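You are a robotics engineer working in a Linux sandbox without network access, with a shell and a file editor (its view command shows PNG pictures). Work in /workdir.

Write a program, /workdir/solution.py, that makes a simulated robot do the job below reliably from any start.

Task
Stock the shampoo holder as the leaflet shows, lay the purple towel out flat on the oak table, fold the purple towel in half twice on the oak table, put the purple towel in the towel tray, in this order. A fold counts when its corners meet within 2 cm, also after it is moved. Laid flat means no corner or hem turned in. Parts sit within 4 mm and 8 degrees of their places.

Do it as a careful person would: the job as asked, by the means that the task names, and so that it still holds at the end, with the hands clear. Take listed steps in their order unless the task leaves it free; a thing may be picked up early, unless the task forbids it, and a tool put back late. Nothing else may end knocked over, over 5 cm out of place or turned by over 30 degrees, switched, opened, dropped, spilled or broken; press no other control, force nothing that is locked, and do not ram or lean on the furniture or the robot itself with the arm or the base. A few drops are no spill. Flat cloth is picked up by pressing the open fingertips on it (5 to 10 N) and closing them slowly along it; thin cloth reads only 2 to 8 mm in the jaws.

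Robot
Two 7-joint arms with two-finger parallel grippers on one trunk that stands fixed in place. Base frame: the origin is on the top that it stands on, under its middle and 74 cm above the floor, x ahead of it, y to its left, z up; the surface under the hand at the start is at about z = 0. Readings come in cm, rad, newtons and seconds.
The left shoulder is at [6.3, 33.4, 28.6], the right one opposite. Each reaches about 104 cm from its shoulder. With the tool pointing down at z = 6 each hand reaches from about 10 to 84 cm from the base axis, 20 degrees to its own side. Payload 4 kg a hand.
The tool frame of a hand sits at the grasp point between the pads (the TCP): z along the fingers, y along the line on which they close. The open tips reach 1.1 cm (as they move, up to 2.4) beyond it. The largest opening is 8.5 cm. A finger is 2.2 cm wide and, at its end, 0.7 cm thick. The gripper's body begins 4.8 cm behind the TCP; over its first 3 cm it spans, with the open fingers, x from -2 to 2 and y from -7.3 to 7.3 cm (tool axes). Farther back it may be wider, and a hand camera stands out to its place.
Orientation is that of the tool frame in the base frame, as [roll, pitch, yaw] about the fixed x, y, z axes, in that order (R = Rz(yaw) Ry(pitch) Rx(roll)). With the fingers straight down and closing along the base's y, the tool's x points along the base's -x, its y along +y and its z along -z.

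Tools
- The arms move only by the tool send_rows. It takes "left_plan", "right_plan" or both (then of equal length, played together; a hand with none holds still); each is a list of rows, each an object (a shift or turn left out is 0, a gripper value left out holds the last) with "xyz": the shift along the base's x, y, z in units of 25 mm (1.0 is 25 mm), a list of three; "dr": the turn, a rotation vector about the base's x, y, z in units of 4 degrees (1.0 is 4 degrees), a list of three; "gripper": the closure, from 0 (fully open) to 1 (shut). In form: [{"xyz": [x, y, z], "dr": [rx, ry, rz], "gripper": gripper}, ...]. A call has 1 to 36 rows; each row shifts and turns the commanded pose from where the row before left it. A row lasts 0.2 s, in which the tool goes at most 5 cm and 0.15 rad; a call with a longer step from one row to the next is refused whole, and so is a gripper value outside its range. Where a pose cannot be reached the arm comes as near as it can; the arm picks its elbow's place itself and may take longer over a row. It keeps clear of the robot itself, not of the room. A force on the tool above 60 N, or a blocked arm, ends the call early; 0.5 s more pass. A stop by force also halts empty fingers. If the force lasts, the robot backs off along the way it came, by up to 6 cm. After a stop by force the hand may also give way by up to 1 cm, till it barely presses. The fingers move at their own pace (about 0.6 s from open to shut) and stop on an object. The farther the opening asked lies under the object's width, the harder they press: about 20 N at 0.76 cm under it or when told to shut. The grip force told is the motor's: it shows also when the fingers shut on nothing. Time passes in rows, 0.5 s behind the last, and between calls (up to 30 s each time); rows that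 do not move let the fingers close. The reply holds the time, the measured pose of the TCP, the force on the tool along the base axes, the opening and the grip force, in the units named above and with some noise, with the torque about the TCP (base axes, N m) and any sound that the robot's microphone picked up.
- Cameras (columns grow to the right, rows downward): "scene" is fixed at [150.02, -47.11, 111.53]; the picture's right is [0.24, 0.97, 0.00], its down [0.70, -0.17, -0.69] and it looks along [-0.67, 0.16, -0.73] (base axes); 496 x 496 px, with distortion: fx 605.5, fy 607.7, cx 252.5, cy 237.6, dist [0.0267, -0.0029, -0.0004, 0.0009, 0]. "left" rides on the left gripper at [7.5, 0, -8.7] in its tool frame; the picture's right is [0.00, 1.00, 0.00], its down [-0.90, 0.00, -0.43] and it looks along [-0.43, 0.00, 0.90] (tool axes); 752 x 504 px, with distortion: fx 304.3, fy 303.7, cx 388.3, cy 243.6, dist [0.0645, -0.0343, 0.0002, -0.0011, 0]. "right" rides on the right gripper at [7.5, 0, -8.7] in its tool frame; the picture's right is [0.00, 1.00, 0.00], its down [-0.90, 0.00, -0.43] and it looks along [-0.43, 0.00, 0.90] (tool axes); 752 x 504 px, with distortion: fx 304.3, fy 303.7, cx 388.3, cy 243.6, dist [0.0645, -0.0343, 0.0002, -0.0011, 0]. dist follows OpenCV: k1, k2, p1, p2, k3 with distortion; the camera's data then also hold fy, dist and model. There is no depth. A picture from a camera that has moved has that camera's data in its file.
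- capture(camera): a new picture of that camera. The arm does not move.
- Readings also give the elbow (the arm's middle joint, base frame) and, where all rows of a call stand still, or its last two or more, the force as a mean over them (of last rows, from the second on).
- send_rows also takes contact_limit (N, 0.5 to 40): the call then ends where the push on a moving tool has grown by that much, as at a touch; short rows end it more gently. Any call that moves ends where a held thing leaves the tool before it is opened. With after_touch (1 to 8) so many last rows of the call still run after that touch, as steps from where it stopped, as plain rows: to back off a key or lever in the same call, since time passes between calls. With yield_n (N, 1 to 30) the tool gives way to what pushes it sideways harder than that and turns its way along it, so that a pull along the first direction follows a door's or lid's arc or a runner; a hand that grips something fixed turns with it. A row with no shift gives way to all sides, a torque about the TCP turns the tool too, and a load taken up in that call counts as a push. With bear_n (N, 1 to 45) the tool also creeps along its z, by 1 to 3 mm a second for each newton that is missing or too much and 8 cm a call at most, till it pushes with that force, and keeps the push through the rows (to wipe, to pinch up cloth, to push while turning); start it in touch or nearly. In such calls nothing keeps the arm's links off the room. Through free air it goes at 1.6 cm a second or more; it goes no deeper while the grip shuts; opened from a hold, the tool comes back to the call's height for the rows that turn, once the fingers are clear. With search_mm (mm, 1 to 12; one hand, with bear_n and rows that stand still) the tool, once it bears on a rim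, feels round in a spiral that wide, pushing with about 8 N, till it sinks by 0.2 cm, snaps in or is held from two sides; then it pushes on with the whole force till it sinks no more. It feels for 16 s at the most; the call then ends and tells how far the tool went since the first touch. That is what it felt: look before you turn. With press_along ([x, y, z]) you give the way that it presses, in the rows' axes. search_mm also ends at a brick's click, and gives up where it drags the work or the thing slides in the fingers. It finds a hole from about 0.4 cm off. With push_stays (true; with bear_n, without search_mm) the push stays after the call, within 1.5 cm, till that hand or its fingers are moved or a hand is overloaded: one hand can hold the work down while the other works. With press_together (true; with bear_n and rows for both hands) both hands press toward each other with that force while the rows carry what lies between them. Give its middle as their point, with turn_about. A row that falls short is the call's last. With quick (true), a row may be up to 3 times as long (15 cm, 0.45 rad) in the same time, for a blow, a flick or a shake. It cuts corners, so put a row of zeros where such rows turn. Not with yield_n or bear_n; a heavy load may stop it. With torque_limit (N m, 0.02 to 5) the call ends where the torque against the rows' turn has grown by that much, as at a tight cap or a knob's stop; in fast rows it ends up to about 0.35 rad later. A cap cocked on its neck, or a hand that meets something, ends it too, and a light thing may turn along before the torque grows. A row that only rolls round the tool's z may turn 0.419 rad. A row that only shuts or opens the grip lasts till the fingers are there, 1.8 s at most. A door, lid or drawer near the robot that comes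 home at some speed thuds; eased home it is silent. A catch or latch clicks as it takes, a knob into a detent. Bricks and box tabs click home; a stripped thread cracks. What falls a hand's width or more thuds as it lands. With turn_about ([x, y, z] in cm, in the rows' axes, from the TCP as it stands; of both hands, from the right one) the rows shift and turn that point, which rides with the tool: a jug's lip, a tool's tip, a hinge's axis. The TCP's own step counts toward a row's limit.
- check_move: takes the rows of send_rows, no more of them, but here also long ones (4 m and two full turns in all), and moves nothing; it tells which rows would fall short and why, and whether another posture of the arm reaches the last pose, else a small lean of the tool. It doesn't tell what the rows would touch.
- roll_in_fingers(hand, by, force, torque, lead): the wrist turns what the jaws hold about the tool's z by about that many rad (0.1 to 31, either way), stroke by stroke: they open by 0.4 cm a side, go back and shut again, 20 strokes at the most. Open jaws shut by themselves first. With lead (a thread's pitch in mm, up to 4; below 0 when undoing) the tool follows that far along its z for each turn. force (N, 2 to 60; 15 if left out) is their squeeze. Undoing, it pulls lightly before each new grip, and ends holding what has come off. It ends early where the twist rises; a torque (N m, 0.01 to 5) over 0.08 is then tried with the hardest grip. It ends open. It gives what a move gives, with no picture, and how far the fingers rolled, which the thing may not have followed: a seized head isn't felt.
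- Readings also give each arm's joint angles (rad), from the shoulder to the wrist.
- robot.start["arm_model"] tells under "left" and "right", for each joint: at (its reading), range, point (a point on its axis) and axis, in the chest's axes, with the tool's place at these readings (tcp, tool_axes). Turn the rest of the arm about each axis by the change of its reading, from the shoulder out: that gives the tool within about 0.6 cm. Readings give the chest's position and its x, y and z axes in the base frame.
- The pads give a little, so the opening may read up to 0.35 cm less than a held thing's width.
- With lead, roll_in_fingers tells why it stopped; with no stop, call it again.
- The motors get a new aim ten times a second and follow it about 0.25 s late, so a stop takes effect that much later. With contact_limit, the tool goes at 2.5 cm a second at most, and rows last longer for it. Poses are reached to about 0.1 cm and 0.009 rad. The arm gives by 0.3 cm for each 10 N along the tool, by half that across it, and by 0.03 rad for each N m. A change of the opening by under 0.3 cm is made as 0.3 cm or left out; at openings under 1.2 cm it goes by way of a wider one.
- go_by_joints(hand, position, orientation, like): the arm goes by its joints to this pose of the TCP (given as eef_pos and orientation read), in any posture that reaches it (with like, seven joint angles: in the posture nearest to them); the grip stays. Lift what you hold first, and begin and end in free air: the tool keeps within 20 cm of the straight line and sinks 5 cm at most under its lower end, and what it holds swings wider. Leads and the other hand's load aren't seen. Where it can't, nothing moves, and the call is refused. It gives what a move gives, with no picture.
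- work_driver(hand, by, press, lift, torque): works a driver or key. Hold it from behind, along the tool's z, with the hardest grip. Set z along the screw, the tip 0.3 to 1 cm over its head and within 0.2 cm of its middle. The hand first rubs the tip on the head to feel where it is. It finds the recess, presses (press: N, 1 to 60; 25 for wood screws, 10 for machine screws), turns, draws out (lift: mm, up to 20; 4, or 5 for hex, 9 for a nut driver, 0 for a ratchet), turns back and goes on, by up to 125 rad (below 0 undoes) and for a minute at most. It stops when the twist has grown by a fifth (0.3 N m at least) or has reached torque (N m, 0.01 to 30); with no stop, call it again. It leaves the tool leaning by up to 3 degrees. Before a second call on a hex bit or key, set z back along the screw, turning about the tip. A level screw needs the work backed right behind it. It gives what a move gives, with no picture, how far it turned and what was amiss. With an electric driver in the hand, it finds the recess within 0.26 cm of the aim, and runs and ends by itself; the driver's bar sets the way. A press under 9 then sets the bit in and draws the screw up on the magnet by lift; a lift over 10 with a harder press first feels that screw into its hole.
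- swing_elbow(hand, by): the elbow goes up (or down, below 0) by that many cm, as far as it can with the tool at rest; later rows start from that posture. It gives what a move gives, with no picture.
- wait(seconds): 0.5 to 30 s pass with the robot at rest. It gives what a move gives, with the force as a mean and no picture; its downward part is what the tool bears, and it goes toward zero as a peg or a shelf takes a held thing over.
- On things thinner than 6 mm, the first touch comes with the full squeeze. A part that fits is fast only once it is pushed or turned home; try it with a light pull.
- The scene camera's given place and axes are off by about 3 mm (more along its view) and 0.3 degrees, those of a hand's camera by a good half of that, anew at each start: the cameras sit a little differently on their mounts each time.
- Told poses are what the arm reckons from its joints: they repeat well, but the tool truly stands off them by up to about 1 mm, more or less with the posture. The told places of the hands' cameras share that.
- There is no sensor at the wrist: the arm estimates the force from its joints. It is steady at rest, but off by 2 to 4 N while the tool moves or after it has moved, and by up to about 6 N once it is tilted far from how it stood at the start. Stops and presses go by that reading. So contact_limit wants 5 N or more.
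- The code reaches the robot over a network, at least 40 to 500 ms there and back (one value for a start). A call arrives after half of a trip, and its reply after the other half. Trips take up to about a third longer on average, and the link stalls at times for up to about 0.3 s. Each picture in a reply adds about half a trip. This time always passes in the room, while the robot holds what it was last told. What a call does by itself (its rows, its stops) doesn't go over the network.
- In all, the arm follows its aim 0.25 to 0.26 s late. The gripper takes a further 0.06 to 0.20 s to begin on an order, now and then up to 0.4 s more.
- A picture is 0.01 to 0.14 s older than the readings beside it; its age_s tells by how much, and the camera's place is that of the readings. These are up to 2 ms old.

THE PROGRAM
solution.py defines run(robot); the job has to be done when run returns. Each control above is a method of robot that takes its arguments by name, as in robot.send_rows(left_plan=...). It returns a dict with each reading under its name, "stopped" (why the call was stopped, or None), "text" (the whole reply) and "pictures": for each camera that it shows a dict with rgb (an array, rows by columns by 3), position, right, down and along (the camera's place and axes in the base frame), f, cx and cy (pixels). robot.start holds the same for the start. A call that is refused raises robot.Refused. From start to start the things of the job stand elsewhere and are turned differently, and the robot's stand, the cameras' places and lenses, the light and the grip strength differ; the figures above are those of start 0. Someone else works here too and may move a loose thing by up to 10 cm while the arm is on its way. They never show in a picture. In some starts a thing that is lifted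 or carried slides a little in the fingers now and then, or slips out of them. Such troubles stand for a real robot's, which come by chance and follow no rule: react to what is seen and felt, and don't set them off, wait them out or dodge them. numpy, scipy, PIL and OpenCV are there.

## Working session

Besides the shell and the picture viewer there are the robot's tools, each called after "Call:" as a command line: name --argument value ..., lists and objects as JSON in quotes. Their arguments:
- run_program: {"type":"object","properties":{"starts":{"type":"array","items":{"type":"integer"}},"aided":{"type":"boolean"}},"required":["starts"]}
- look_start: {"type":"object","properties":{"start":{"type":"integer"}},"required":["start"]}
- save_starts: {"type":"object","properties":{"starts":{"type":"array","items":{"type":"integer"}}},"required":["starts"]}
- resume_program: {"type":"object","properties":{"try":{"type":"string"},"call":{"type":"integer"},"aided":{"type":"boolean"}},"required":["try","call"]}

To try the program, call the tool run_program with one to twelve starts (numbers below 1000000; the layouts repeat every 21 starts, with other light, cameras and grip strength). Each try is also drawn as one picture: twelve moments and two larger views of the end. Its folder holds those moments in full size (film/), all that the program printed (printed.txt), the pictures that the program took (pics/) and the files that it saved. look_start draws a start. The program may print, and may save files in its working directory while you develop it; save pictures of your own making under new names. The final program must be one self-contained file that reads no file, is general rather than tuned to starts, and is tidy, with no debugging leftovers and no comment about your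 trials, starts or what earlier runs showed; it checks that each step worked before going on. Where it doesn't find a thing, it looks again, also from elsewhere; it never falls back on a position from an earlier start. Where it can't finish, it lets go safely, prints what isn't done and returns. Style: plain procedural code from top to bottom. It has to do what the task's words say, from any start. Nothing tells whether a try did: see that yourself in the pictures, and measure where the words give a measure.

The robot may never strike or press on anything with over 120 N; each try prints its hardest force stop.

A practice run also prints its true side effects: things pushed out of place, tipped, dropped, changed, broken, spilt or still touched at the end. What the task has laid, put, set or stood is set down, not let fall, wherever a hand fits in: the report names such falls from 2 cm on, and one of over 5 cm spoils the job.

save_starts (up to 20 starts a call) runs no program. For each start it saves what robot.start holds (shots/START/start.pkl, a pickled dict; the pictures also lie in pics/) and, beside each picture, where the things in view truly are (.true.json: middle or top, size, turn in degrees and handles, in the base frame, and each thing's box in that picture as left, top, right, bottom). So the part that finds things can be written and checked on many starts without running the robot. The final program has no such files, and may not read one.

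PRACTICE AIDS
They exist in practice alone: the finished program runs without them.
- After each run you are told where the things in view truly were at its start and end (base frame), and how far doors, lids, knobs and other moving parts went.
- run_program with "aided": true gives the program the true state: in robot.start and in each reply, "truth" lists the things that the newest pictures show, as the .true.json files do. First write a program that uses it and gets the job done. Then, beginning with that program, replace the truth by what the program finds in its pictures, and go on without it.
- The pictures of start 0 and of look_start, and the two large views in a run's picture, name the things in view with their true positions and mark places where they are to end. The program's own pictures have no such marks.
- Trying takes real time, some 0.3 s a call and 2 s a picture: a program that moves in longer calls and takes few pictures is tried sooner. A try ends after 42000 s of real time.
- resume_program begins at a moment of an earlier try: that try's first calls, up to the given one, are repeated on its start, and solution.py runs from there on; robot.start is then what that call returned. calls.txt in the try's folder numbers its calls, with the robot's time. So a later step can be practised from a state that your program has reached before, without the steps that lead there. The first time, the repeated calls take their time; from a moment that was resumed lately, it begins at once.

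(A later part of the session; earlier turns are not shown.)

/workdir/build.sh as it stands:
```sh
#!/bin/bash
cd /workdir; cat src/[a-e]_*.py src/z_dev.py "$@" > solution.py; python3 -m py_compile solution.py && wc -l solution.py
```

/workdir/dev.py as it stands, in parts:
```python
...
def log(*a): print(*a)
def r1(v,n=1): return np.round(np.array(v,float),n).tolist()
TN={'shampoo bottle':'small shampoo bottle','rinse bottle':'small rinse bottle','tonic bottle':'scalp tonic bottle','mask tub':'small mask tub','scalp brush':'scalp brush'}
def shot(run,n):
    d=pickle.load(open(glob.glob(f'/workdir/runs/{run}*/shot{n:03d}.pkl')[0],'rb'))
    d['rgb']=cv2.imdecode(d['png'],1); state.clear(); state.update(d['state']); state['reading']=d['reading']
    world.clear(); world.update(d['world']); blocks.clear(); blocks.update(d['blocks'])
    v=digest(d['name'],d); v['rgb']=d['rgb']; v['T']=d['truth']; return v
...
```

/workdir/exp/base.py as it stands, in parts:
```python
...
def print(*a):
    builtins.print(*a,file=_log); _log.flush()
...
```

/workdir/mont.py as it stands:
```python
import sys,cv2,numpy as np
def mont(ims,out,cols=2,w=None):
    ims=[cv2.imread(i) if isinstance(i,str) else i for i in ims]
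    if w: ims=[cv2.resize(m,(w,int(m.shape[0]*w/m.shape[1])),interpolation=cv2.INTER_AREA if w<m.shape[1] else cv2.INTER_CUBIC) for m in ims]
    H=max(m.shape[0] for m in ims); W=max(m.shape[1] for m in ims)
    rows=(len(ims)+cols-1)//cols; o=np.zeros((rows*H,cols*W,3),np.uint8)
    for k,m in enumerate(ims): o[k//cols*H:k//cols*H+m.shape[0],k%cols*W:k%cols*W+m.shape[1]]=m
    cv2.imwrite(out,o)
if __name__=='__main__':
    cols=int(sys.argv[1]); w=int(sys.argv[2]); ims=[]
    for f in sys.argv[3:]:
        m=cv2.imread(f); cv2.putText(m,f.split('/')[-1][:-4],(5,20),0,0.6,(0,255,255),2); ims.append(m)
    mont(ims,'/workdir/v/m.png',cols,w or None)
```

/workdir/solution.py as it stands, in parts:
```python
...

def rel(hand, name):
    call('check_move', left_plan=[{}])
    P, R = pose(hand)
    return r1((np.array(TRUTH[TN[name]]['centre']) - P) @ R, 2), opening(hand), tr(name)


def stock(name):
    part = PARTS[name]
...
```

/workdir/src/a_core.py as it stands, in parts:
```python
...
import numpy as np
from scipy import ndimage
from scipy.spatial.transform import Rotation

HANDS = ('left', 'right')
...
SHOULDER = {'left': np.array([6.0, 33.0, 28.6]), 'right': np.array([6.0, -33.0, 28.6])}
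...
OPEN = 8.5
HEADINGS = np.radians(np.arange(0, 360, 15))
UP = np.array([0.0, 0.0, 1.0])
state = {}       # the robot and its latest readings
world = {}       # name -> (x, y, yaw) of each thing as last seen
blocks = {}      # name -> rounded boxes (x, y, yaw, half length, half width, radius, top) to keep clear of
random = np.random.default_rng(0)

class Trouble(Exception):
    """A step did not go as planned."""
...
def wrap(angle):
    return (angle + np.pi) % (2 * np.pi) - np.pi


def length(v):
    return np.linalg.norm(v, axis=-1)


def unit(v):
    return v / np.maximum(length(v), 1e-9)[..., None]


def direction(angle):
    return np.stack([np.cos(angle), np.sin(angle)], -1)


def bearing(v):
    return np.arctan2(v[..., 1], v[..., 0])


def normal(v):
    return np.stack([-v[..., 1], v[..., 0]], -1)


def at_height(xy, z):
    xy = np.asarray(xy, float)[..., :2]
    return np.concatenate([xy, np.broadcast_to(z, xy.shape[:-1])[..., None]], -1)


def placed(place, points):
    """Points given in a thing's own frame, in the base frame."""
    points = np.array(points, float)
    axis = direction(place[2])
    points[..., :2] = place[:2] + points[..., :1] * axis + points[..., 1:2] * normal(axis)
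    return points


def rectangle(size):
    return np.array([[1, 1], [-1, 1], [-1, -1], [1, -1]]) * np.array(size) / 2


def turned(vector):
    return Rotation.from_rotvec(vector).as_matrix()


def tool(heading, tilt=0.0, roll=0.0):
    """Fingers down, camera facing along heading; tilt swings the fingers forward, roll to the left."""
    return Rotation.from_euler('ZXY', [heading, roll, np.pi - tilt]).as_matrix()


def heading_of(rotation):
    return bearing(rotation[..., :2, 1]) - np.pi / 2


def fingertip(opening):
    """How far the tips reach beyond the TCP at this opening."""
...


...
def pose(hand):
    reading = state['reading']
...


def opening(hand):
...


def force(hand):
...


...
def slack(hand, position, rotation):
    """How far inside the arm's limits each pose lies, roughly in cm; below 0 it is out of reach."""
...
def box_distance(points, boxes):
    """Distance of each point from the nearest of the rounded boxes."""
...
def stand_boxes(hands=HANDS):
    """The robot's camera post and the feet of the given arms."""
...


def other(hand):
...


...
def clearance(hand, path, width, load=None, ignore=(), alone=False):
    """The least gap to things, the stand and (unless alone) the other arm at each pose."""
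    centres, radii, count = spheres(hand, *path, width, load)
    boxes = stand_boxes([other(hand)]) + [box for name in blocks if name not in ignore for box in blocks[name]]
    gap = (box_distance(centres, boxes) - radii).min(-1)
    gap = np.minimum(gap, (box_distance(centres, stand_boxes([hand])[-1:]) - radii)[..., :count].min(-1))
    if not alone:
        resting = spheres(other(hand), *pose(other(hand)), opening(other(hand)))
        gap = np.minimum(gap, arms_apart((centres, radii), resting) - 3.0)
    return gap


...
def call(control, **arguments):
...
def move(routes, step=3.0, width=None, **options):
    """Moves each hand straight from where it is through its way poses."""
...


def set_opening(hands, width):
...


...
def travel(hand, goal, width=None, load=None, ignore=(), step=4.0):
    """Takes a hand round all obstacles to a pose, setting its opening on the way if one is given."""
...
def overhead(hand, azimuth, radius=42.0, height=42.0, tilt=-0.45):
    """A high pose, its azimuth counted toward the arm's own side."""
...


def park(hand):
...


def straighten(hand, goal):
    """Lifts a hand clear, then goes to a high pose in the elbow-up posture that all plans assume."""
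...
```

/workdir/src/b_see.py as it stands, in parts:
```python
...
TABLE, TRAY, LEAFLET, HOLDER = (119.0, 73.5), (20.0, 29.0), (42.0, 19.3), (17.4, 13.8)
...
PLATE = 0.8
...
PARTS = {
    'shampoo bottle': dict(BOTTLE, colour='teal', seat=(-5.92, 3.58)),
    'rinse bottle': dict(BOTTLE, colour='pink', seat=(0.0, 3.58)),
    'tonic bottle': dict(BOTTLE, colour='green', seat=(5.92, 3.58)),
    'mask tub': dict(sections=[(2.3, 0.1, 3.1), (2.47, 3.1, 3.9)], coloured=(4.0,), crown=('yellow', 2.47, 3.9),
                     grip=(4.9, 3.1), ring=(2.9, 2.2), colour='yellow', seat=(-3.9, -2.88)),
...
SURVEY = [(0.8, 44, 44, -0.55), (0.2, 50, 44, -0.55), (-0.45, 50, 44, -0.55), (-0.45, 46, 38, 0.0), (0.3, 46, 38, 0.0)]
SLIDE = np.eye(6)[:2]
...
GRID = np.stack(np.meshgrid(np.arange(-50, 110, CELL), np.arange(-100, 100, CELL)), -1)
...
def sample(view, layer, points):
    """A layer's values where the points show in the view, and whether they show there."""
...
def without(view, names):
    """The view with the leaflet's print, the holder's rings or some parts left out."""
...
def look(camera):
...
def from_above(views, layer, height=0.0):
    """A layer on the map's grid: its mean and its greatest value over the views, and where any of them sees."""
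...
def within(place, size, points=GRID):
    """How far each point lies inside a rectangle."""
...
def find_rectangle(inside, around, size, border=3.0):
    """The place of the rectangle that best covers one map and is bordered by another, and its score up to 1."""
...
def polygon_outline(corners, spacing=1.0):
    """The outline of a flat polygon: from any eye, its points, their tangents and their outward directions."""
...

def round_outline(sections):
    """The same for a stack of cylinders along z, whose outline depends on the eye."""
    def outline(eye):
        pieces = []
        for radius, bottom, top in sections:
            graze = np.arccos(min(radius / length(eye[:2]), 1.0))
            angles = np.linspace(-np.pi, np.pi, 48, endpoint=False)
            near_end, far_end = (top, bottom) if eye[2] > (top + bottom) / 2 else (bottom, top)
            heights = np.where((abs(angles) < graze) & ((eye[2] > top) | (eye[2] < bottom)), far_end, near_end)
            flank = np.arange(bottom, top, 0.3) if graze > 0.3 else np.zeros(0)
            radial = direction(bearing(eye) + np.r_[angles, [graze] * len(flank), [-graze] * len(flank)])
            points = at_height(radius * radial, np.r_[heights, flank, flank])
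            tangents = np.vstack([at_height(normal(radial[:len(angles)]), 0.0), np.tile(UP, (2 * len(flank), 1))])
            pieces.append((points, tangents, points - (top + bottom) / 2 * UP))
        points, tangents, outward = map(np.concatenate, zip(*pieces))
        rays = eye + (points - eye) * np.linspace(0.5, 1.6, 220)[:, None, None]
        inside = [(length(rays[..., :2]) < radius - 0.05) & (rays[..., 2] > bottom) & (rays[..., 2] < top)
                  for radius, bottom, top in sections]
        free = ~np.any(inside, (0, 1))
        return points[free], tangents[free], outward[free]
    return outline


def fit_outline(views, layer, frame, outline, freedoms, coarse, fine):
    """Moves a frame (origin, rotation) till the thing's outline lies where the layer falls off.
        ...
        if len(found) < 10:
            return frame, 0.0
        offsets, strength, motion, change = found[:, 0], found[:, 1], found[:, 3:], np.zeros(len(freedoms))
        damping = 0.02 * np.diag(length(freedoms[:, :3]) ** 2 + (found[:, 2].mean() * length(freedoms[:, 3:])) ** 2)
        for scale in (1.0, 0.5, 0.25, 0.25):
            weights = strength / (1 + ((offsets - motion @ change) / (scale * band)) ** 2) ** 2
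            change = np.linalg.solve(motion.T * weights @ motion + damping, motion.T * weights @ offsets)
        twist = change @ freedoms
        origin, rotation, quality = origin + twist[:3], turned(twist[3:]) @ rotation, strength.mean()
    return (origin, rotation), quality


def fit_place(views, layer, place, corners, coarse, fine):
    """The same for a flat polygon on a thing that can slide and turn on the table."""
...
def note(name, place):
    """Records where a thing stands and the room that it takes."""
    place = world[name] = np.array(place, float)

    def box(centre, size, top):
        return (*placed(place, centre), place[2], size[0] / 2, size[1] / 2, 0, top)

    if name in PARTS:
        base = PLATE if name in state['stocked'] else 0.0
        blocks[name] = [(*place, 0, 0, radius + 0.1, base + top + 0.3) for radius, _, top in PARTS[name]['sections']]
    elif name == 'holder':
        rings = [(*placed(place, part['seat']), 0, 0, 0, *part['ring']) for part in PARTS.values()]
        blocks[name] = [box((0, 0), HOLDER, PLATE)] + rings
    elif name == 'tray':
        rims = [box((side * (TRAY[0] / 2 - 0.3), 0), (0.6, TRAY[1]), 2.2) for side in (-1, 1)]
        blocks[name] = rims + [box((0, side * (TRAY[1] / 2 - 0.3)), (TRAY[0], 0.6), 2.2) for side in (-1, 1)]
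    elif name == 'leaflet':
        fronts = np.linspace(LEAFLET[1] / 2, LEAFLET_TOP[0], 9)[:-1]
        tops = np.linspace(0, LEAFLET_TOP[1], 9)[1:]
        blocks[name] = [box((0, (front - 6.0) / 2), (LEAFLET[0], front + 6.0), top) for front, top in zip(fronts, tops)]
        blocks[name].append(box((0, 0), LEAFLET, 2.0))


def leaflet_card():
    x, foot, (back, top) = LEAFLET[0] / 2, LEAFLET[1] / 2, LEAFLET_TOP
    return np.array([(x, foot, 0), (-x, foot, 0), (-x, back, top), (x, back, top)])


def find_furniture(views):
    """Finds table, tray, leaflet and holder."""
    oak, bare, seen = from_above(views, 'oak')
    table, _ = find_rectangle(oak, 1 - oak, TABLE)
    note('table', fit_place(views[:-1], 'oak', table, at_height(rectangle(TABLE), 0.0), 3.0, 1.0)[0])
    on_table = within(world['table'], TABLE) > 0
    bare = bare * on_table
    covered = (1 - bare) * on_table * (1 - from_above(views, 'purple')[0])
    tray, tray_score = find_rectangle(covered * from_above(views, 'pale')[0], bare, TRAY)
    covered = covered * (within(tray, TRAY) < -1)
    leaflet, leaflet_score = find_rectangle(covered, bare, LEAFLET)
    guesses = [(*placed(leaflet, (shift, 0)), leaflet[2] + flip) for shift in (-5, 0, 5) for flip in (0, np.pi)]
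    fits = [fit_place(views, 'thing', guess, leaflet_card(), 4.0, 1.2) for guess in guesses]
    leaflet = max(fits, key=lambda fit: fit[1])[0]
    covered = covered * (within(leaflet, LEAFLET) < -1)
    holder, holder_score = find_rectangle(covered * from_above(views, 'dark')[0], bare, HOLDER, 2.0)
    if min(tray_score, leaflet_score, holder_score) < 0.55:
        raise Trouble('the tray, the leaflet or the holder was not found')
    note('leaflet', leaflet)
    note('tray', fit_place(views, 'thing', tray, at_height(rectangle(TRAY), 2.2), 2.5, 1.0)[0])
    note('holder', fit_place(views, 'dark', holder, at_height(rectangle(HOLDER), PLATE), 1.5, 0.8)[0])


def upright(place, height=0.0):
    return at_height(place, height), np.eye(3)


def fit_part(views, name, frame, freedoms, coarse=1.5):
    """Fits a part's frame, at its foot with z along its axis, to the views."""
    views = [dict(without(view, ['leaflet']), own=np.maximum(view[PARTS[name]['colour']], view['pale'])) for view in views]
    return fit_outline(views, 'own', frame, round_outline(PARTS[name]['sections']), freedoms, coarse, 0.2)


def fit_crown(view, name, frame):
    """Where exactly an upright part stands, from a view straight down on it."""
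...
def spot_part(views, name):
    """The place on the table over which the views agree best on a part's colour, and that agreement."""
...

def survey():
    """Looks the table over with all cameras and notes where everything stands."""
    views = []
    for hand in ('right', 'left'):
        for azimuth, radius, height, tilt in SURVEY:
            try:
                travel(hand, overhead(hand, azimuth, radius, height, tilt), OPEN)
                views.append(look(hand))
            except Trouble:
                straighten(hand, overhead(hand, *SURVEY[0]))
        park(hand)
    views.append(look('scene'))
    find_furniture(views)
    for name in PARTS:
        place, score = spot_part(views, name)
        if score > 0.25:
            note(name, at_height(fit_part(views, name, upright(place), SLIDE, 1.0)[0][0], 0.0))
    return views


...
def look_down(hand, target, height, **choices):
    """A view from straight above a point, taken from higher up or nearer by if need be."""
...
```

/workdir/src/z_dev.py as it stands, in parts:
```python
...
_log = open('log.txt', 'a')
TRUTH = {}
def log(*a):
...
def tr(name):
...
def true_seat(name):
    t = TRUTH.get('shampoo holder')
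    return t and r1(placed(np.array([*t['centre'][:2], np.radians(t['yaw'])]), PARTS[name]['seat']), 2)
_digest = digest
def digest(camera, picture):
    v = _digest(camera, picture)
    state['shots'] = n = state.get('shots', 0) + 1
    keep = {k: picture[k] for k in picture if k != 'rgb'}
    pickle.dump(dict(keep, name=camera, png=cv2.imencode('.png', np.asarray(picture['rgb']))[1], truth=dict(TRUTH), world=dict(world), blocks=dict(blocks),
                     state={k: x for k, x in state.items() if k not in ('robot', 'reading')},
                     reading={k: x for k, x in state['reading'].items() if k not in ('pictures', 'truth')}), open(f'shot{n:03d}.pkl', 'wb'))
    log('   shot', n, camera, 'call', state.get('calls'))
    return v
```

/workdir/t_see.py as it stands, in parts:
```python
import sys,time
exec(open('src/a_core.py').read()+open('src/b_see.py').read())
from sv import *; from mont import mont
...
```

```bash
cd /workdir; cat > t_slide.py <<'E'
exec(open('/workdir/dev.py').read())
from scipy import optimize
def in_hand(view):
    position, rotation = pose(view['camera'])
    return dict(view, position=(view['position'] - position) @ rotation, axes=view['axes'] @ rotation)
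def follow_slide(name, held, before, after):
    origin, rotation = held
    rays = np.stack(np.meshgrid(np.arange(-0.3, 0.3, 0.008), np.arange(-0.2, 0.6, 0.008), 1.0), -1).reshape(-1, 3) @ before['axes']
    depths = np.arange(6.0, 22.0, 0.1)
    local = ((before['position'] - origin) @ rotation + depths[:, None, None] * (rays @ rotation)).astype(np.float32)
    inside = np.any([(length(local[..., :2]) < radius + 0.15) & (local[..., 2] > bottom - 0.15) & (local[..., 2] < top + 0.15) for radius, bottom, top in PARTS[name]['sections']], 0)
    skin = (before['position'] + depths[inside.argmax(0), None] * rays)[inside.any(0)]
    skin = skin[sample(before, 'edge', skin)[1] > 0]
    pads = origin + PARTS[name]['grip'][1] * rotation[:, 2]
    def moved(points, change):
        return pads + (change[0], 0, change[1]) + (points - pads) @ turned((0, change[2] / 4, 0)).T
    change=np.zeros(3)
    for blur in (4.0, 1.5):
        layers = [[dict(view, soft=cv2.GaussianBlur(np.sqrt(view['edge']) if layer=='edge' else view[layer], (0, 0), blur)) for view in (before, after)] for layer in LAY(name)]
        looks = [sample(first, 'soft', skin)[0] for first, _ in layers]
        def mismatch(change):
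            return -sum(np.corrcoef(look, sample(second, 'soft', moved(skin, change))[0])[0, 1] for look, (_, second) in zip(looks, layers)) + REG * length(change)
        change = optimize.minimize(mismatch, change, method='Nelder-Mead', options=dict(initial_simplex=change + np.vstack([np.zeros(3), np.eye(3)]) * blur / 8, xatol=0.02, fatol=1e-3)).x
    return change, -mismatch(change), -mismatch(np.zeros(3))
LAY=lambda n:('edge',PARTS[n]['colour']); REG=0.05
for d in sorted(glob.glob('runs/02[01]_*')):
    run=d[5:]; o=run[-2:]; L=open(d+'/log.txt').read().split('\n'); k=0; t0=time.time()
    for i,l in enumerate(L):
        if '] grip ' in l: g=int((L[i-1] if 'shot' in L[i-1] else L[i+1]).split()[2])
        if '] hover ' in l:
            nm=list(PARTS)[k]; k+=1
            a=in_hand(shot(run,g)); P,R=pose('right'); foot=(at_height(world[nm],0)-P)@R; foot[1]=0
            b=in_hand(shot(run,g+1)); c,s,s0=follow_slide(nm,(foot,R.T),a,b)
            o+=f" | {c[0]:.2f} {c[1]:.2f} {np.degrees(c[2]/4):.0f}d {s:.1f}/{s0:.1f}"
    print(o,round(time.time()-t0))
E
python3 t_slide.py 2>&1 | grep -v Warn
```

```text
  c /= stddev[:, None]
  c /= stddev[None, :]
53 | 0.01 -0.03 0d 1.6/1.6 | 0.11 -0.00 1d 1.8/1.7 | -0.17 0.06 1d 1.8/1.4 | 0.04 0.02 0d 1.6/1.6 | -0.00 -0.10 1d 1.4/1.4 2
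54 | -0.04 -0.02 0d 1.9/1.9 | -0.03 -0.01 -0d 1.8/1.8 | 0.03 0.08 1d 1.7/1.7 | -0.03 0.04 -1d 1.5/1.5 | 0.24 -0.20 3d 0.8/0.7 1
55 | -0.06 -0.08 0d 1.6/1.5 | 0.12 -0.02 -0d 1.8/1.7 | 0.13 0.13 0d 1.9/1.5 | 0.08 -0.03 -0d 1.6/1.5 | -0.21 0.07 3d 1.2/1.1 1
56 | -0.03 -0.07 0d 1.9/1.8 | -0.03 -0.05 -0d 1.9/1.9 | -0.00 -0.01 0d 1.9/1.9 | -0.04 -0.09 -0d 1.3/1.2 | -0.21 -0.17 0d 1.4/0.7 1
57 | 0.02 -0.04 -1d 1.8/1.6 | -0.11 0.12 1d 1.7/1.7 | 0.02 0.00 -0d 1.9/1.9 | -0.09 -0.09 0d 1.6/1.5 | 0.16 -0.17 0d 1.8/1.6 1
58 | 0.46 -0.45 0d 1.5/1.2 | -0.17 0.35 1d 1.7/1.7 | -0.36 0.57 2d 1.7/1.7 | 0.09 -0.01 0d 1.6/1.5 | -0.10 -0.13 -1d 1.8/1.4 1
59 | 0.18 -0.07 0d 1.4/1.3 | 0.00 0.00 0d 1.8/1.8 | 0.00 0.05 1d 1.7/1.7 | 0.02 0.01 0d 1.7/1.7 | -0.05 -0.16 -1d 1.2/1.0 1
60 | 0.05 -0.00 -0d 1.9/1.8 | -0.03 -0.23 -1d 1.6/1.5 | -0.08 -0.08 -0d 1.7/1.6 | -0.08 -0.00 0d 1.8/1.7 | 0.00 0.00 0d nan/nan 2
61 | 0.14 -0.23 -0d 1.7/1.6 | -0.14 0.11 0d 1.9/1.8 | 0.01 0.08 1d 1.8/1.8 | -0.07 -0.02 1d 1.6/1.5 | 0.09 -0.13 1d 1.6/1.5 1
62 | 0.17 -0.39 0d 1.4/1.3 | 0.11 0.17 -0d 1.8/1.5 | 0.05 0.01 0d 1.7/1.7 | -0.29 0.85 1d 1.4/0.7 | 0.08 0.02 1d 1.1/1.0 1
63 | -0.00 0.02 0d 1.8/1.8 | 0.16 -0.22 -1d 1.6/1.6 | 0.15 0.08 0d 1.8/1.5 | -0.03 -0.06 1d 1.5/1.5 | -0.04 -0.04 1d 1.4/1.4 1
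64 | -0.12 0.05 1d 1.6/1.6 | 0.11 -0.03 -1d 1.7/1.6 | 0.09 0.05 0d 1.8/1.7 | 0.04 0.04 1d 1.8/1.8 | -0.01 -0.23 1d 1.8/1.6 1
65 | 0.02 -0.01 0d 1.9/1.9 | 0.09 0.03 1d 1.7/1.7 | -0.01 -0.06 -0d 1.9/1.9 | -0.14 -0.14 -0d 1.7/1.1 | -0.10 -0.07 -0d 1.6/1.4 1
66 | -0.07 -0.01 0d 1.9/1.8 | -0.01 0.09 0d 1.7/1.7 | -0.03 0.08 0d 1.7/1.7 | -0.04 0.01 0d 1.6/1.6 | -0.05 -0.07 -0d 1.9/1.7 1
```

```bash
cd /workdir; grep "plan mask" runs/021_start62/log.txt | tail -1; python3 - <<'E'
s=open('t_slide.py').read()
a=s.index("    def moved("); b=s.index("LAY=")
s=s[:a]+'''    options = [(drop, tip) for drop in np.arange(-0.2, 2.5, 0.1) for tip in np.radians(np.arange(-15, 16, 2.5))]
    frames = [(pads - drop * rotation[:, 2], turned((0, tip, 0))) for drop, tip in options]
    moved = np.array([centre + (skin - pads) @ turn.T for centre, turn in frames])
    scores = -np.abs(options) @ (0.1, 2.0)
    for layer in ('edge', PARTS[name]['colour']):
        first, second = [sample(dict(view, soft=cv2.GaussianBlur(np.sqrt(view[layer]), (0, 0), 2.0)), 'soft', points)[0] for view, points in ((before, skin), (after, moved))]
        scores += unit(second - second.mean(1, keepdims=True)) @ unit(first - first.mean())
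    k=np.argmax(scores)
    return (options[k][0],0,options[k][1]*4), scores[k], scores[2*13+6]
'''+s[b:]
s=s.replace("0.008","0.012").replace("{c[0]:.2f} {c[1]:.2f}","{c[0]:.1f}")
open('t_slide.py','w').write(s)
E
python3 t_slide.py 2>&1 | grep -v Warn
```

```text
[141] plan mask tub right [0.0, 5.0, 3.11] [0.5, -2.6]
53 | 0.0 0d 1.7/1.7 | 0.1 0d 1.8/1.8 | 0.0 2d 1.7/1.5 | 0.1 0d 1.7/1.6 | -0.1 0d 1.5/1.5 1
54 | -0.1 0d 1.9/1.9 | 0.0 0d 1.8/1.8 | 0.0 0d 1.8/1.8 | 0.0 0d 1.6/1.6 | 0.1 0d 0.7/0.7 1
55 | -0.2 0d 1.7/1.6 | 0.1 0d 1.8/1.7 | 0.3 0d 1.9/1.6 | 0.1 0d 1.7/1.6 | -0.2 0d 1.2/1.1 1
56 | -0.1 0d 1.9/1.9 | -0.1 0d 1.9/1.9 | 0.0 0d 1.9/1.9 | -0.1 0d 1.3/1.2 | -0.2 -2d 1.2/0.9 1
57 | -0.2 0d 1.7/1.7 | 0.0 0d 1.7/1.7 | 0.1 0d 1.9/1.9 | -0.2 0d 1.7/1.6 | 0.0 0d 1.7/1.7 1
58 | 0.4 0d 1.4/1.3 | 0.1 0d 1.8/1.7 | 0.0 0d 1.8/1.8 | 0.1 0d 1.8/1.7 | -0.2 -2d 1.7/1.5 1
59 | 0.2 0d 1.4/1.4 | 0.0 0d 1.8/1.8 | 0.0 0d 1.7/1.7 | 0.0 0d 1.8/1.8 | -0.2 0d 1.2/1.1 1
60 | 0.1 0d 1.9/1.9 | -0.2 0d 1.7/1.6 | -0.2 0d 1.7/1.7 | -0.1 0d 1.8/1.8 | -0.2 0d 0.3/0.3 1
61 | 0.0 0d 1.7/1.7 | -0.1 0d 1.9/1.9 | 0.0 0d 1.8/1.8 | -0.1 0d 1.7/1.6 | 0.0 0d 1.5/1.5 1
62 | -0.2 0d 1.4/1.4 | 0.3 0d 1.8/1.6 | 0.1 0d 1.7/1.7 | 0.4 0d 1.4/0.9 | 0.2 0d 1.3/1.2 1
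63 | 0.0 0d 1.9/1.9 | 0.0 0d 1.6/1.6 | 0.3 0d 1.8/1.6 | -0.1 0d 1.6/1.6 | -0.1 0d 1.5/1.4 1
64 | -0.1 0d 1.6/1.6 | 0.1 0d 1.7/1.7 | 0.1 0d 1.8/1.7 | 0.1 0d 1.9/1.8 | -0.2 0d 1.7/1.6 1
65 | 0.0 0d 1.9/1.9 | 0.1 0d 1.7/1.7 | -0.1 0d 1.9/1.9 | -0.2 0d 1.6/1.3 | -0.2 0d 1.6/1.4 1
66 | -0.1 0d 1.9/1.9 | 0.0 0d 1.8/1.8 | 0.0 0d 1.8/1.8 | 0.0 0d 1.6/1.6 | -0.2 0d 1.8/1.7 1
```

```bash
cd /workdir; python3 - <<'E'
s=open('src/a_core.py').read()
s=s.replace("from scipy import ndimage\n","from scipy import ndimage, optimize\n")
s=s.replace("""blocks = {} ""","""frames = {}      # name -> (foot, rotation) of each part for the holder, with z along its axis
blocks = {} """)
s=s.replace("""random = np.random""","""stocked = set()  # the parts that sit in the holder
random = np.random""")
s=s.replace("""    gap = np.minimum(gap, (box_distance(centres, stand_boxes([hand])[-1:]) - radii)[..., :count].min(-1))
""","""    gap = np.minimum(gap, (box_distance(centres, stand_boxes([hand])[-1:]) - radii)[..., :count].min(-1))
    gap = np.minimum(gap, (centres[..., 2] - radii)[..., radii > 2].min(-1))
""")
open('src/a_core.py','w').write(s)

s=open('src/b_see.py').read()
s=s.replace("""        origin, rotation, quality = origin + twist[:3], turned(twist[3:]) @ rotation, strength.mean()
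""","""        origin, rotation = origin + twist[:3], turned(twist[3:]) @ rotation
        quality = max(quality, strength.mean()) if band < 2.2 * fine else 0.0
""")
s=s.replace("""    if name in PARTS:
        base = PLATE if name in state['stocked'] else 0.0
        blocks[name] = [(*place, 0, 0, radius + 0.1, base + top + 0.3) for radius, _, top in PARTS[name]['sections']]
    elif name == 'holder':
        rings = [(*placed(place, part['seat']), 0, 0, 0, *part['ring']) for part in PARTS.values()]
        blocks[name] = [box((0, 0), HOLDER, PLATE)] + rings
""","""    if name == 'holder':
        blocks[name] = [box((0, 0), HOLDER, PLATE)] + [(*seat(part), 0, 0, 0, *PARTS[part]['ring']) for part in PARTS]
        for part in stocked:
            note_part(part, upright(seat(part), PLATE))
""")
s=s.replace("""def leaflet_card():""","""def note_part(name, frame):
    frames[name] = frame
    origin, axis = frame[0], frame[1][:, 2]
    sine = length(axis[:2])
    blocks[name] = [(*(origin + (bottom + top) / 2 * axis)[:2], bearing(axis), sine * (top - bottom) / 2, 0, radius + 0.1,
                     origin[2] + max(bottom * axis[2], top * axis[2]) + sine * radius + 0.3)
                    for radius, bottom, top in PARTS[name]['sections']]


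def seat(name):
    return placed(world['holder'], PARTS[name]['seat'])


def upright(place, height=0.0):
    return at_height(place, height), np.eye(3)


def leaflet_card():""")
s=s.replace("""def upright(place, height=0.0):
    return at_height(place, height), np.eye(3)


def fit_part""","def fit_part")
s=s.replace("note(name, at_height(fit_part(views, name, upright(place), SLIDE, 1.0)[0][0], 0.0))","note_part(name, fit_part(views, name, upright(place), SLIDE)[0])")
s=s.replace("""    inside = [(length(rays[..., :2]) < radius - 0.05) & (rays[..., 2] > bottom) & (rays[..., 2] < top)
                  for radius, bottom, top in sections]
        free = ~np.any(inside, (0, 1))
""","""    free = ~in_sections(rays, sections, -0.03).any(0)
""")
s=s.replace("""def round_outline(""","""def in_sections(points, sections, margin):
    \"\"\"Which points lie in a stack of cylinders along z, grown by a margin.\"\"\"
    across, along = length(points[..., :2]), points[..., 2]
    return np.any([(across < radius + margin) & (along > bottom - margin) & (along < top + margin)
                   for radius, bottom, top in sections], 0)


def round_outline(""")
s=s.replace("The same for a stack of cylinders along z, whose outline depends on the eye.","The outline of such a stack, which depends on the eye.")
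s=s.replace("""    find_furniture(views)
    for name in PARTS:
""","""    find_furniture(views)
    heap = GRID[(from_above(views, 'purple', 1.5)[0] > 0.7) & (within(world['table'], TABLE) > 0)]
    centre, size, angle = cv2.minAreaRect(heap.astype(np.float32))
    blocks['towel'] = [(*centre, np.radians(angle), max(size[0] / 2 - 7, 0), max(size[1] / 2 - 7, 0), 5.0, 4.5)]
    for name in PARTS:
""")
open('src/b_see.py','w').write(s)
E
cat > src/c_stock.py <<'E'


# ---------------------------------------------------------------- stocking the holder

def fit_holder(view, place):
    view = without(view, ['leaflet', 'holder'] + list(PARTS))
    return fit_place([view], 'dark', place, at_height(rectangle(HOLDER), PLATE), 1.5, 0.18)


def locate_holder(hand):
    """Notes exactly where the holder stands, and returns a view from straight above it."""
    for _ in range(4):
        before = world['holder']
        view = look_down(hand, before, 29)
        place, quality = fit_holder(view, before)
        log('holder', r1(place, 2), r1(quality, 2), TRUTH['shampoo holder']['centre'], TRUTH['shampoo holder']['yaw'])
        if quality < 0.45:
            views = [view, look_down(hand, before + (*random.normal(0, 5, 2), 0), 42)]
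            nearby = length(GRID - before[:2]) < 25
            place = find_rectangle(from_above(views, 'dark')[0] * nearby, from_above(views, 'oak')[1] * nearby, HOLDER, 2.0)[0]
            place[2] = before[2] + wrap(2 * (place[2] - before[2])) / 2
        note('holder', place)
        if quality >= 0.45 and length(place[:2] - before[:2]) < 2:
            return view
    raise Trouble('the holder was not found')


def calibrate(hand):
    """Looks at the holder from four sides, to learn how the camera sits and which way round the holder is."""
    locate_holder(hand)
    views, rows, seen = [], [np.eye(5)[2:] * 0.1], [np.zeros(3)]
    outline = polygon_outline(at_height(rectangle(HOLDER), PLATE), 0.4)
    for turn, tilt in ((0.9, -0.05), (2.4, -0.45), (3.9, -0.05), (5.4, -0.45)):
        headings = bearing(world['holder'][:2] - SHOULDER[hand][:2]) + turn + np.arange(-0.45, 0.5, 0.15)
        view = look_down(hand, world['holder'], 29, headings=headings, tilts=(tilt, -0.25, -0.5 - tilt))
        place, quality = fit_holder(view, world['holder'])
        if quality > 0.45 and length(place[:2] - world['holder'][:2]) < 1:
            frame = at_height(place, 0.0), turned(place[2] * UP)
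            view = without(view, ['leaflet'] + list(PARTS))
            seen.append(fit_outline([without(view, ['holder'])], 'dark', frame, outline, np.eye(6)[:3], 0.3, 0.18)[0][0])
            rows.append(np.c_[np.eye(3)[:, :2], -view['axes'].T])
            views.append((view, place))
    if len(views) < 3:
        raise Trouble('the holder was not seen well')
    solution = np.linalg.lstsq(np.vstack(rows), np.concatenate(seen), rcond=None)[0]
    log('calib', hand, r1(solution, 2), r1(np.std(np.vstack(rows) @ solution - np.concatenate(seen)), 3))
    state['mount', hand] = solution[2:]
    label = np.array([(x, y, PLATE) for x in np.linspace(-1.4, 1.4, 20) for y in (-6.55, -6.35, -6.15)])
    light = [sum(np.prod(sample(view, 'light', placed(place + (0, 0, flip), label)), 0).mean() for view, place in views)
             for flip in (0, np.pi)]
    log('label', r1(light, 2))
    note('holder', (*solution[:2], world['holder'][2] + np.pi * np.argmax(light)))


def in_seat(name, frame):
    return frame[1][2, 2] > 0.995 and length(frame[0] - at_height(seat(name), PLATE)) < 0.5


def search_part(hand, name):
    """Finds a part that may have been moved, or may lie or lean, from views all round it."""
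    place, score = spot_part([look_down(hand, frames[name][0], 36)], name)
    if score < 0.12:
        place, score = spot_part(tour(), name)
    views = [look_down(hand, place + 11 * direction(angle), 28) for angle in np.arange(4) * np.pi / 2 + random.random()]
    part, views = PARTS[name], [without(view, ['leaflet']) for view in views]
    cells = GRID[length(GRID - place) < 12]
    points = np.concatenate([at_height(cells, height) for height in np.arange(0.5, 11)])
    values, seen = np.moveaxis([sample(view, part['colour'], points) for view in views], 1, 0)
    agreement = (values * seen).sum(0) / (seen.sum(0) + 1)
    if agreement.max() < 0.35:
        raise Trouble(f'the {name} was not found')
    centre = points[agreement > 0.85 * agreement.max()].mean(0)
    best = (-np.inf, None)
    for azimuth, lean in [(0, 0)] + [(azimuth, lean) for lean in (0.5, 1.1, 1.6, 2.2) for azimuth in HEADINGS[::2]]:
        rotation = turned(azimuth * UP) @ turned((0, lean, 0))
        start = centre - np.mean(part['coloured']) * rotation[:, 2], rotation
        freedoms = np.vstack([np.eye(6)[:3], np.c_[np.zeros((2, 3)), rotation.T[:2]]])
        (origin, rotation), quality = fit_part(views, name, start, freedoms, 2.0)
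        values, seen = np.moveaxis([sample(view, part['colour'], origin + np.outer(part['coloured'], rotation[:, 2]))
                                    for view in views], 1, 0)
        score = quality + 0.5 * (values * seen).sum() / (seen.sum() + 0.1)
        best = max(best, (score, (origin, rotation)), key=lambda fit: fit[0])
    origin, rotation = frame = best[1]
    log('search', name, r1(best[0], 2), r1(centre), r1(origin, 2), r1(rotation[:, 2], 2), 'centre', r1(origin + rotation[:, 2] * part['sections'][-1][2] / 2), tr(name))
    if rotation[2, 2] > 0.993:
        levels = [0.0] if within(world['holder'], HOLDER, origin) < -1 else [PLATE, part['ring'][1]]
        frame = fit_part(views, name, upright(origin, min(levels, key=lambda level: abs(level - origin[2]))), SLIDE, 0.6)[0]
    note_part(name, frame)
    (stocked.add if in_seat(name, frame) else stocked.discard)(name)


def locate_part(hand, name):
    """Notes exactly where a part is."""
    for _ in range(4):
        origin, rotation = frames[name]
        if rotation[2, 2] < 1:
            return
        view = look_down(hand, origin, origin[2] + PARTS[name]['sections'][-1][2] + 17)
        frame, quality = fit_crown(view, name, fit_part([view], name, frames[name], SLIDE)[0])
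        log('nadir', r1(frame[0], 2), r1(quality, 2), tr(name))
        if quality < 0.55:
            search_part(hand, name)
        else:
            note_part(name, frame)
            if length(frame[0] - origin) < 1.5:
                return
    raise Trouble(f'the {name} was not seen well')


def grip_position(name, frame, rotation):
    """Where the TCP is when the pads hold a part."""
    width, height = PARTS[name]['grip']
    return frame[0] + height * frame[1][:, 2] - (fingertip(width) - 1.1) * rotation[..., 2]


def rise_to_clear(name):
    """How far above its grip the hand must be for the fingertips to clear a part."""
    return max(PARTS[name]['sections'][-1][2] - PARTS[name]['grip'][1], 2.0) + 3.0


def grip_room(hand, name, frame, rotations, gap):
    """How roomy each way of holding a part is, on the straight way down to it; below 0 it does not work."""
    positions = grip_position(name, frame, rotations) + np.linspace(0, 10, 6)[:, None, None] * UP
    path = positions, np.broadcast_to(rotations, (6, *rotations.shape))
    free = clearance(hand, path, PARTS[name]['grip'][0] + gap, ignore=[name, 'towel'], alone=True).min(0)
    reach = slack(hand, *path).min(0)
    return np.minimum(free, 3.0) + np.minimum(reach, 4.0) / 2 - 20 * (np.maximum(0.1 - free, 0) + np.maximum(-reach, 0))


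def plan_part(name, target, hands=HANDS):
    """The best hand and rotations with which to take a part and stand it on a point, and whether they work."""
    axis = frames[name][1][:, 2]
    lean, best = np.arccos(np.clip(axis[2], -1, 1)), (-np.inf,)
    for hand in hands:
        for tilt in np.arange(-0.75 - min(lean, 0.75), 0.8, 0.15):
            takes = puts = np.array([tool(heading, tilt) for heading in HEADINGS])
            if lean > 0:
                takes = np.array([tool(bearing(axis), tilt - lean), tool(bearing(axis) + np.pi, tilt + lean)])
            take = grip_room(hand, name, frames[name], takes, 2.4)
            put = grip_room(hand, name, (target, np.eye(3)), puts, 1.6)
            score = take.max() + put.max() - 3 * abs(tilt) + 3 * (('mount', hand) in state)
            if score > best[0]:
                best = (score, hand, takes[np.argmax(take)], puts[np.argmax(put)], min(take.max(), put.max()) > 0, tilt, take.max(), put.max())
    log('plan', name, best[1], best[4], r1(best[5:], 2), r1([heading_of(best[2]), heading_of(best[3])]))
    return best[1:5]


def free_spots(name, near):
    """Some bare places on the table with room for a part and the hand, the nearest first."""
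    cells = at_height(GRID[::8, ::8].reshape(-1, 2), 0.0)
    boxes = stand_boxes() + [box for thing in blocks if thing != name for box in blocks[thing]]
    free = (within(world['table'], TABLE, cells) > 9) & (box_distance(cells, boxes) > 8) & (within(world['tray'], TRAY, cells) < 0)
    return sorted(cells[free], key=lambda cell: length(cell[:2] - near[:2]))[:40:4]


def view_in_hand(hand):
    """A view of the hand's camera, in the tool frame."""
    view, (position, rotation) = look(hand), pose(hand)
    return dict(view, position=(view['position'] - position) @ rotation, axes=view['axes'] @ rotation)


def follow_slide(name, held, before, after):
    """The frame of a held part after it may have slid, from matching its looks in two views."""
    origin, rotation = held
    rays = np.stack(np.meshgrid(np.arange(-0.3, 0.3, 0.01), np.arange(-0.3, 0.6, 0.01), 1.0), -1).reshape(-1, 3) @ before['axes']
    depths = np.arange(6.0, 22.0, 0.1)
    inside = in_sections((before['position'] - origin + depths[:, None, None] * rays) @ rotation, PARTS[name]['sections'], 0.15)
    skin = (before['position'] + depths[inside.argmax(0), None] * rays)[inside.any(0)]
    skin = skin[sample(before, 'edge', skin)[1] > 0]
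    pads = origin + PARTS[name]['grip'][1] * rotation[:, 2]

    def moved(points, change):
        return pads + (change[0], 0, change[1]) + (points - pads) @ turned((0, change[2] / 4, 0)).T

    def pattern(view, points):
        values = np.array([sample(view, layer, points)[0] for layer in ('edges', 'colour')])
        return unit(values - values.mean(1, keepdims=True))

    def mismatch(change):
        return 0.05 * length(change) - (wanted * pattern(after, moved(skin, change))).sum()

    change = np.zeros(3)
    for blur in (6.0, 3.0, 1.5):
        for view in (before, after):
            view['edges'] = cv2.GaussianBlur(np.sqrt(view['edge']), (0, 0), blur)
            view['colour'] = cv2.GaussianBlur(view[PARTS[name]['colour']], (0, 0), blur)
        wanted, simplex = pattern(before, skin), change + np.eye(4)[:, 1:] * blur / 8
        change = optimize.minimize(mismatch, change, method='Nelder-Mead',
                                   options=dict(initial_simplex=simplex, xatol=0.02, fatol=0.001)).x
    log('slide', r1(change, 2), r1([mismatch(np.zeros(3)), mismatch(change)], 2))
    if length(change) < 0.35 or mismatch(np.zeros(3)) - mismatch(change) < 0.4:
        return held
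    return moved(origin, change), turned((0, change[2] / 4, 0)) @ rotation


def pick_part(hand, name, rotation):
    """Grips a part and lifts it a little; returns its frame in the tool frame and a view of it there."""
    frame, width = frames[name], PARTS[name]['grip'][0]
    position = grip_position(name, frame, rotation)
    travel(hand, (position + rise_to_clear(name) * UP, rotation), width + 2.4)
    seen, quality = fit_part([look(hand)], name, frame, SLIDE, 1.0)
    log('pre', r1(seen[0] - frame[0], 2), r1(quality, 2), tr(name))
    if quality < 0.3 or length(seen[0] - frame[0]) > 0.7:
        raise Trouble(f'the {name} is no longer where it was')
    if not move({hand: [(position, rotation)]}, 0.5, contact_limit=8):
        raise Trouble(f'the fingers met something on the way down to the {name}')
    set_opening([hand], width - 0.9)
    log('grip', opening(hand), rel(hand, name))
    if abs(opening(hand) - width + 0.1) > 0.45:
        raise Trouble(f'the {name} is not in the fingers')
    position, rotation = pose(hand)
    held = (frame[0] - position) @ rotation, rotation.T @ frame[1]
    held[0][1] = -PARTS[name]['grip'][1] * held[1][1, 2]
    view = view_in_hand(hand)
    if not move({hand: [(position + 4 * UP, rotation)]}, 1.5):
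        raise Trouble(f'the {name} slipped')
    return held, view


def standing(held, foot, rotation):
    """The pose, near to a rotation, in which a held part stands upright on a point."""
    axis = rotation @ held[1][:, 2]
    rotation = turned(np.cross(axis, UP)) @ rotation
    return foot - rotation @ held[0], rotation


def bring_part(hand, name, held, view, target, rotation):
    """Carries a held part over a point and lowers it till it touches; returns its frame in the hand."""
    load = np.array([(*(held[0] + height * held[1][:, 2]), 0, radius) for radius, bottom, top in PARTS[name]['sections']
                     for height in np.arange(bottom + radius / 2, top + radius / 2, 1.5)])
    low, high = (standing(held, at_height(target, height), rotation) for height in (5.0, 14.0))
    try:
        travel(hand, low, load=load, ignore=[name], step=2.5)
    except Trouble:
        if not holds(hand, name):
            raise
        travel(hand, high, load=load, ignore=[name], step=2.5)
        move({hand: [low]}, 1.5)
    held = follow_slide(name, held, view, view_in_hand(hand))
    log('hover', rel(hand, name), r1(held[0] + held[1][:, 2] * PARTS[name]['sections'][-1][2] / 2, 2), r1(target, 2), true_seat(name))
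    if holds(hand, name) and move({hand: [standing(held, at_height(target, 4.0), rotation)]}, 1.0):
        move({hand: [standing(held, target - 0.7 * UP, rotation)]}, 0.25, contact_limit=6)
    if not holds(hand, name):
        raise Trouble(f'the {name} slipped')
    return held


def holds(hand, name):
    return abs(opening(hand) - PARTS[name]['grip'][0] + 0.1) < 0.5


def release_part(hand, name):
    set_opening([hand], PARTS[name]['grip'][0] + 1.6)
    position, rotation = pose(hand)
    move({hand: [(position + rise_to_clear(name) * UP, rotation)]}, 2.0)


def stock_part(hand, name):
    """Takes a part to its seat, or first to a bare place if it cannot be turned upright over the seat."""
    locate_part(hand, name)
    if name in stocked:
        return
    for target in [at_height(seat(name), PLATE)] + free_spots(name, frames[name][0]):
        _, take, put, works = plan_part(name, target, [hand])
        if works:
            break
    else:
        raise Trouble(f'there is no room to take the {name}')
    held, view = pick_part(hand, name, take)
    now = bring_part(hand, name, held, view, target, put)

    def sunk():
        return (pose(hand)[0] + pose(hand)[1] @ now[0])[2] < (PLATE + PARTS[name]['ring'][1]) / 2

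    log('down', r1(pose(hand)[0] + pose(hand)[1] @ now[0], 2), r1(force(hand)), rel(hand, name))
    if target[2] > 0 and not sunk():
        call('send_rows', **{hand + '_plan': [{}] * 3}, bear_n=8, search_mm=7, press_along=[0, 0, -1])
        log('SEARCH', r1(pose(hand)[0] + pose(hand)[1] @ now[0], 2), r1(force(hand)), rel(hand, name))
        if not sunk():
            move({hand: [(pose(hand)[0] + 3 * UP, pose(hand)[1])]}, 1.0)
            target = max(free_spots(name, target), key=lambda spot: grip_room(hand, name, upright(spot), put[None], 1.6)[0])
            bring_part(hand, name, held, view, target, put)
    release_part(hand, name)
    note_part(name, upright(target, target[2]))
    log('left', tr(name), true_seat(name))
    if target[2] > 0:
        stocked.add(name)


def recover_part(hand, name):
    """After a mishap: sets down what the hand may still hold, draws back and looks for the part."""
    position, rotation = pose(hand)
    if holds(hand, name):
        move({hand: [(at_height(position, 1.5), rotation)]}, 0.5, contact_limit=6)
    if position[2] < 24:
        release_part(hand, name)
        note_part(name, upright(position))
    blocks.pop(name, None)
    search_part(hand, name)


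def stock_holder():
    """Seats the parts in the leaflet's order, checking all that are seated each time."""
    hand = 'right'
    for _ in range(16):
        name = next((name for name in PARTS if name not in stocked), None)
        if name:
            hand = plan_part(name, at_height(seat(name), PLATE))[0]
        try:
            park(other(hand))
            if ('mount', hand) not in state:
                calibrate(hand)
            view = locate_holder(hand)
            fits = {part: fit_crown(view, part, frames[part]) for part in stocked}
            log('check', [(r1(length(frame[0] - frames[part][0]), 2), r1(quality, 2)) for part, (frame, quality) in fits.items()])
            for part, (frame, quality) in fits.items():
                if quality < 0.4 or not in_seat(part, frame):
                    search_part(hand, part)
        except Trouble as trouble:
            log('TROUBLE', trouble)
            straighten(hand, overhead(hand, *SURVEY[0]))
            continue
        if len(stocked) == len(PARTS):
            return
        name = next(name for name in PARTS if name not in stocked)
        try:
            stock_part(hand, name)
        except Trouble as trouble:
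            log('TROUBLE', trouble, tr(name))
            recover_part(hand, name)
    raise Trouble('a part would not go into its seat')
E
python3 - <<'E'
s=open('/workdir/src/b_see.py').read()
a=s.index("def survey():"); b=s.index("    find_furniture(views)\n    heap")
s=s[:a]+'''def tour(shift=0.0):
    """Views of the whole table from both hands and from the fixed camera."""
    views = []
    for hand in ('right', 'left'):
        for azimuth, radius, height, tilt in SURVEY:
            try:
                travel(hand, overhead(hand, azimuth + shift, radius, height, tilt), OPEN)
                views.append(look(hand))
            except Trouble:
                straighten(hand, overhead(hand, *SURVEY[0]))
        park(hand)
    return views + [look('scene')]


def survey():
    """Looks the table over and notes where everything stands."""
    views = tour()
'''+s[b:]
open('/workdir/src/b_see.py','w').write(s)
s=open('/workdir/src/z_dev.py').read()
s=s.replace("world=dict(world), blocks=dict(blocks),","world=dict(world), blocks=dict(blocks), frames=dict(frames), stocked=set(stocked),")
s+='''def rel(hand, name):
    if not TRUTH: return None
    call('check_move', left_plan=[{}])
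    P, R = pose(hand)
    return r1((np.array(TRUTH[TN[name]]['centre']) - P) @ R, 2), tr(name)
import collections
'''
s=s.replace("TRUTH = {}","import collections\nTRUTH = collections.defaultdict(lambda: collections.defaultdict(lambda: None))").replace("truth=dict(TRUTH)","truth={k: dict(v) for k, v in TRUTH.items()}").replace("    if not TRUTH: return None\n","    if not state.get('aided'): return None\n").replace("    return t and r1(","    return state.get('aided') and r1(")
open('/workdir/src/z_dev.py','w').write(s)
s=open('/workdir/dev.py').read()
s=s.replace("blocks.update(d['blocks'])","blocks.update(d['blocks']); frames.clear(); frames.update(d.get('frames',{})); stocked.clear(); stocked.update(d.get('stocked',()))")
open('/workdir/dev.py','w').write(s)
E
cat > exp/s3.py <<'E'
INJECT = True
_play = play
def play(paths, widths=None, **options):
    import inspect
    hand = next(iter(paths))
    fr = inspect.stack()[1].frame
    if INJECT and fr.f_code.co_name == 'travel' and fr.f_locals.get('load') is not None:
        name = fr.f_locals['ignore'][0]
        if name not in state.setdefault('dropped', set()) and rng.random() < 0.6:
            state['dropped'].add(name)
            P, R = paths[hand]; n = max(1, int(len(P) * rng.uniform(0.2, 1.15)))
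            w = PARTS[name]['grip'][0]
            ws = np.where(np.arange(len(P)) >= n - 2, w + 0.8, w - 0.9)
            _play({hand: (P[:n], R[:n])}, ws[:n]); set_opening([hand], w + 0.9)
            log('INJECT drop', name, n, len(P), r1(pose(hand)[0]), rel(hand, name))
            return False
    return _play(paths, widths, **options)
def run(robot):
    global rng
    state.update(robot=robot, reading=robot.start, aided=bool(robot.start.get('truth')))
    rng = np.random.default_rng(int(abs(robot.start['left_eef_pos'][0]) * 1000 + robot.start['pictures']['scene']['rgb'].sum() % 1000))
    for t in robot.start.get('truth') or []: TRUTH[t['name']] = t
    try:
        for h in HANDS: straighten(h, overhead(h, *SURVEY[0]))
        survey()
        stock_holder()
        log('DONE')
    except Exception: log(traceback.format_exc())
E
./build.sh exp/s3.py
```

```text
1107 solution.py
```

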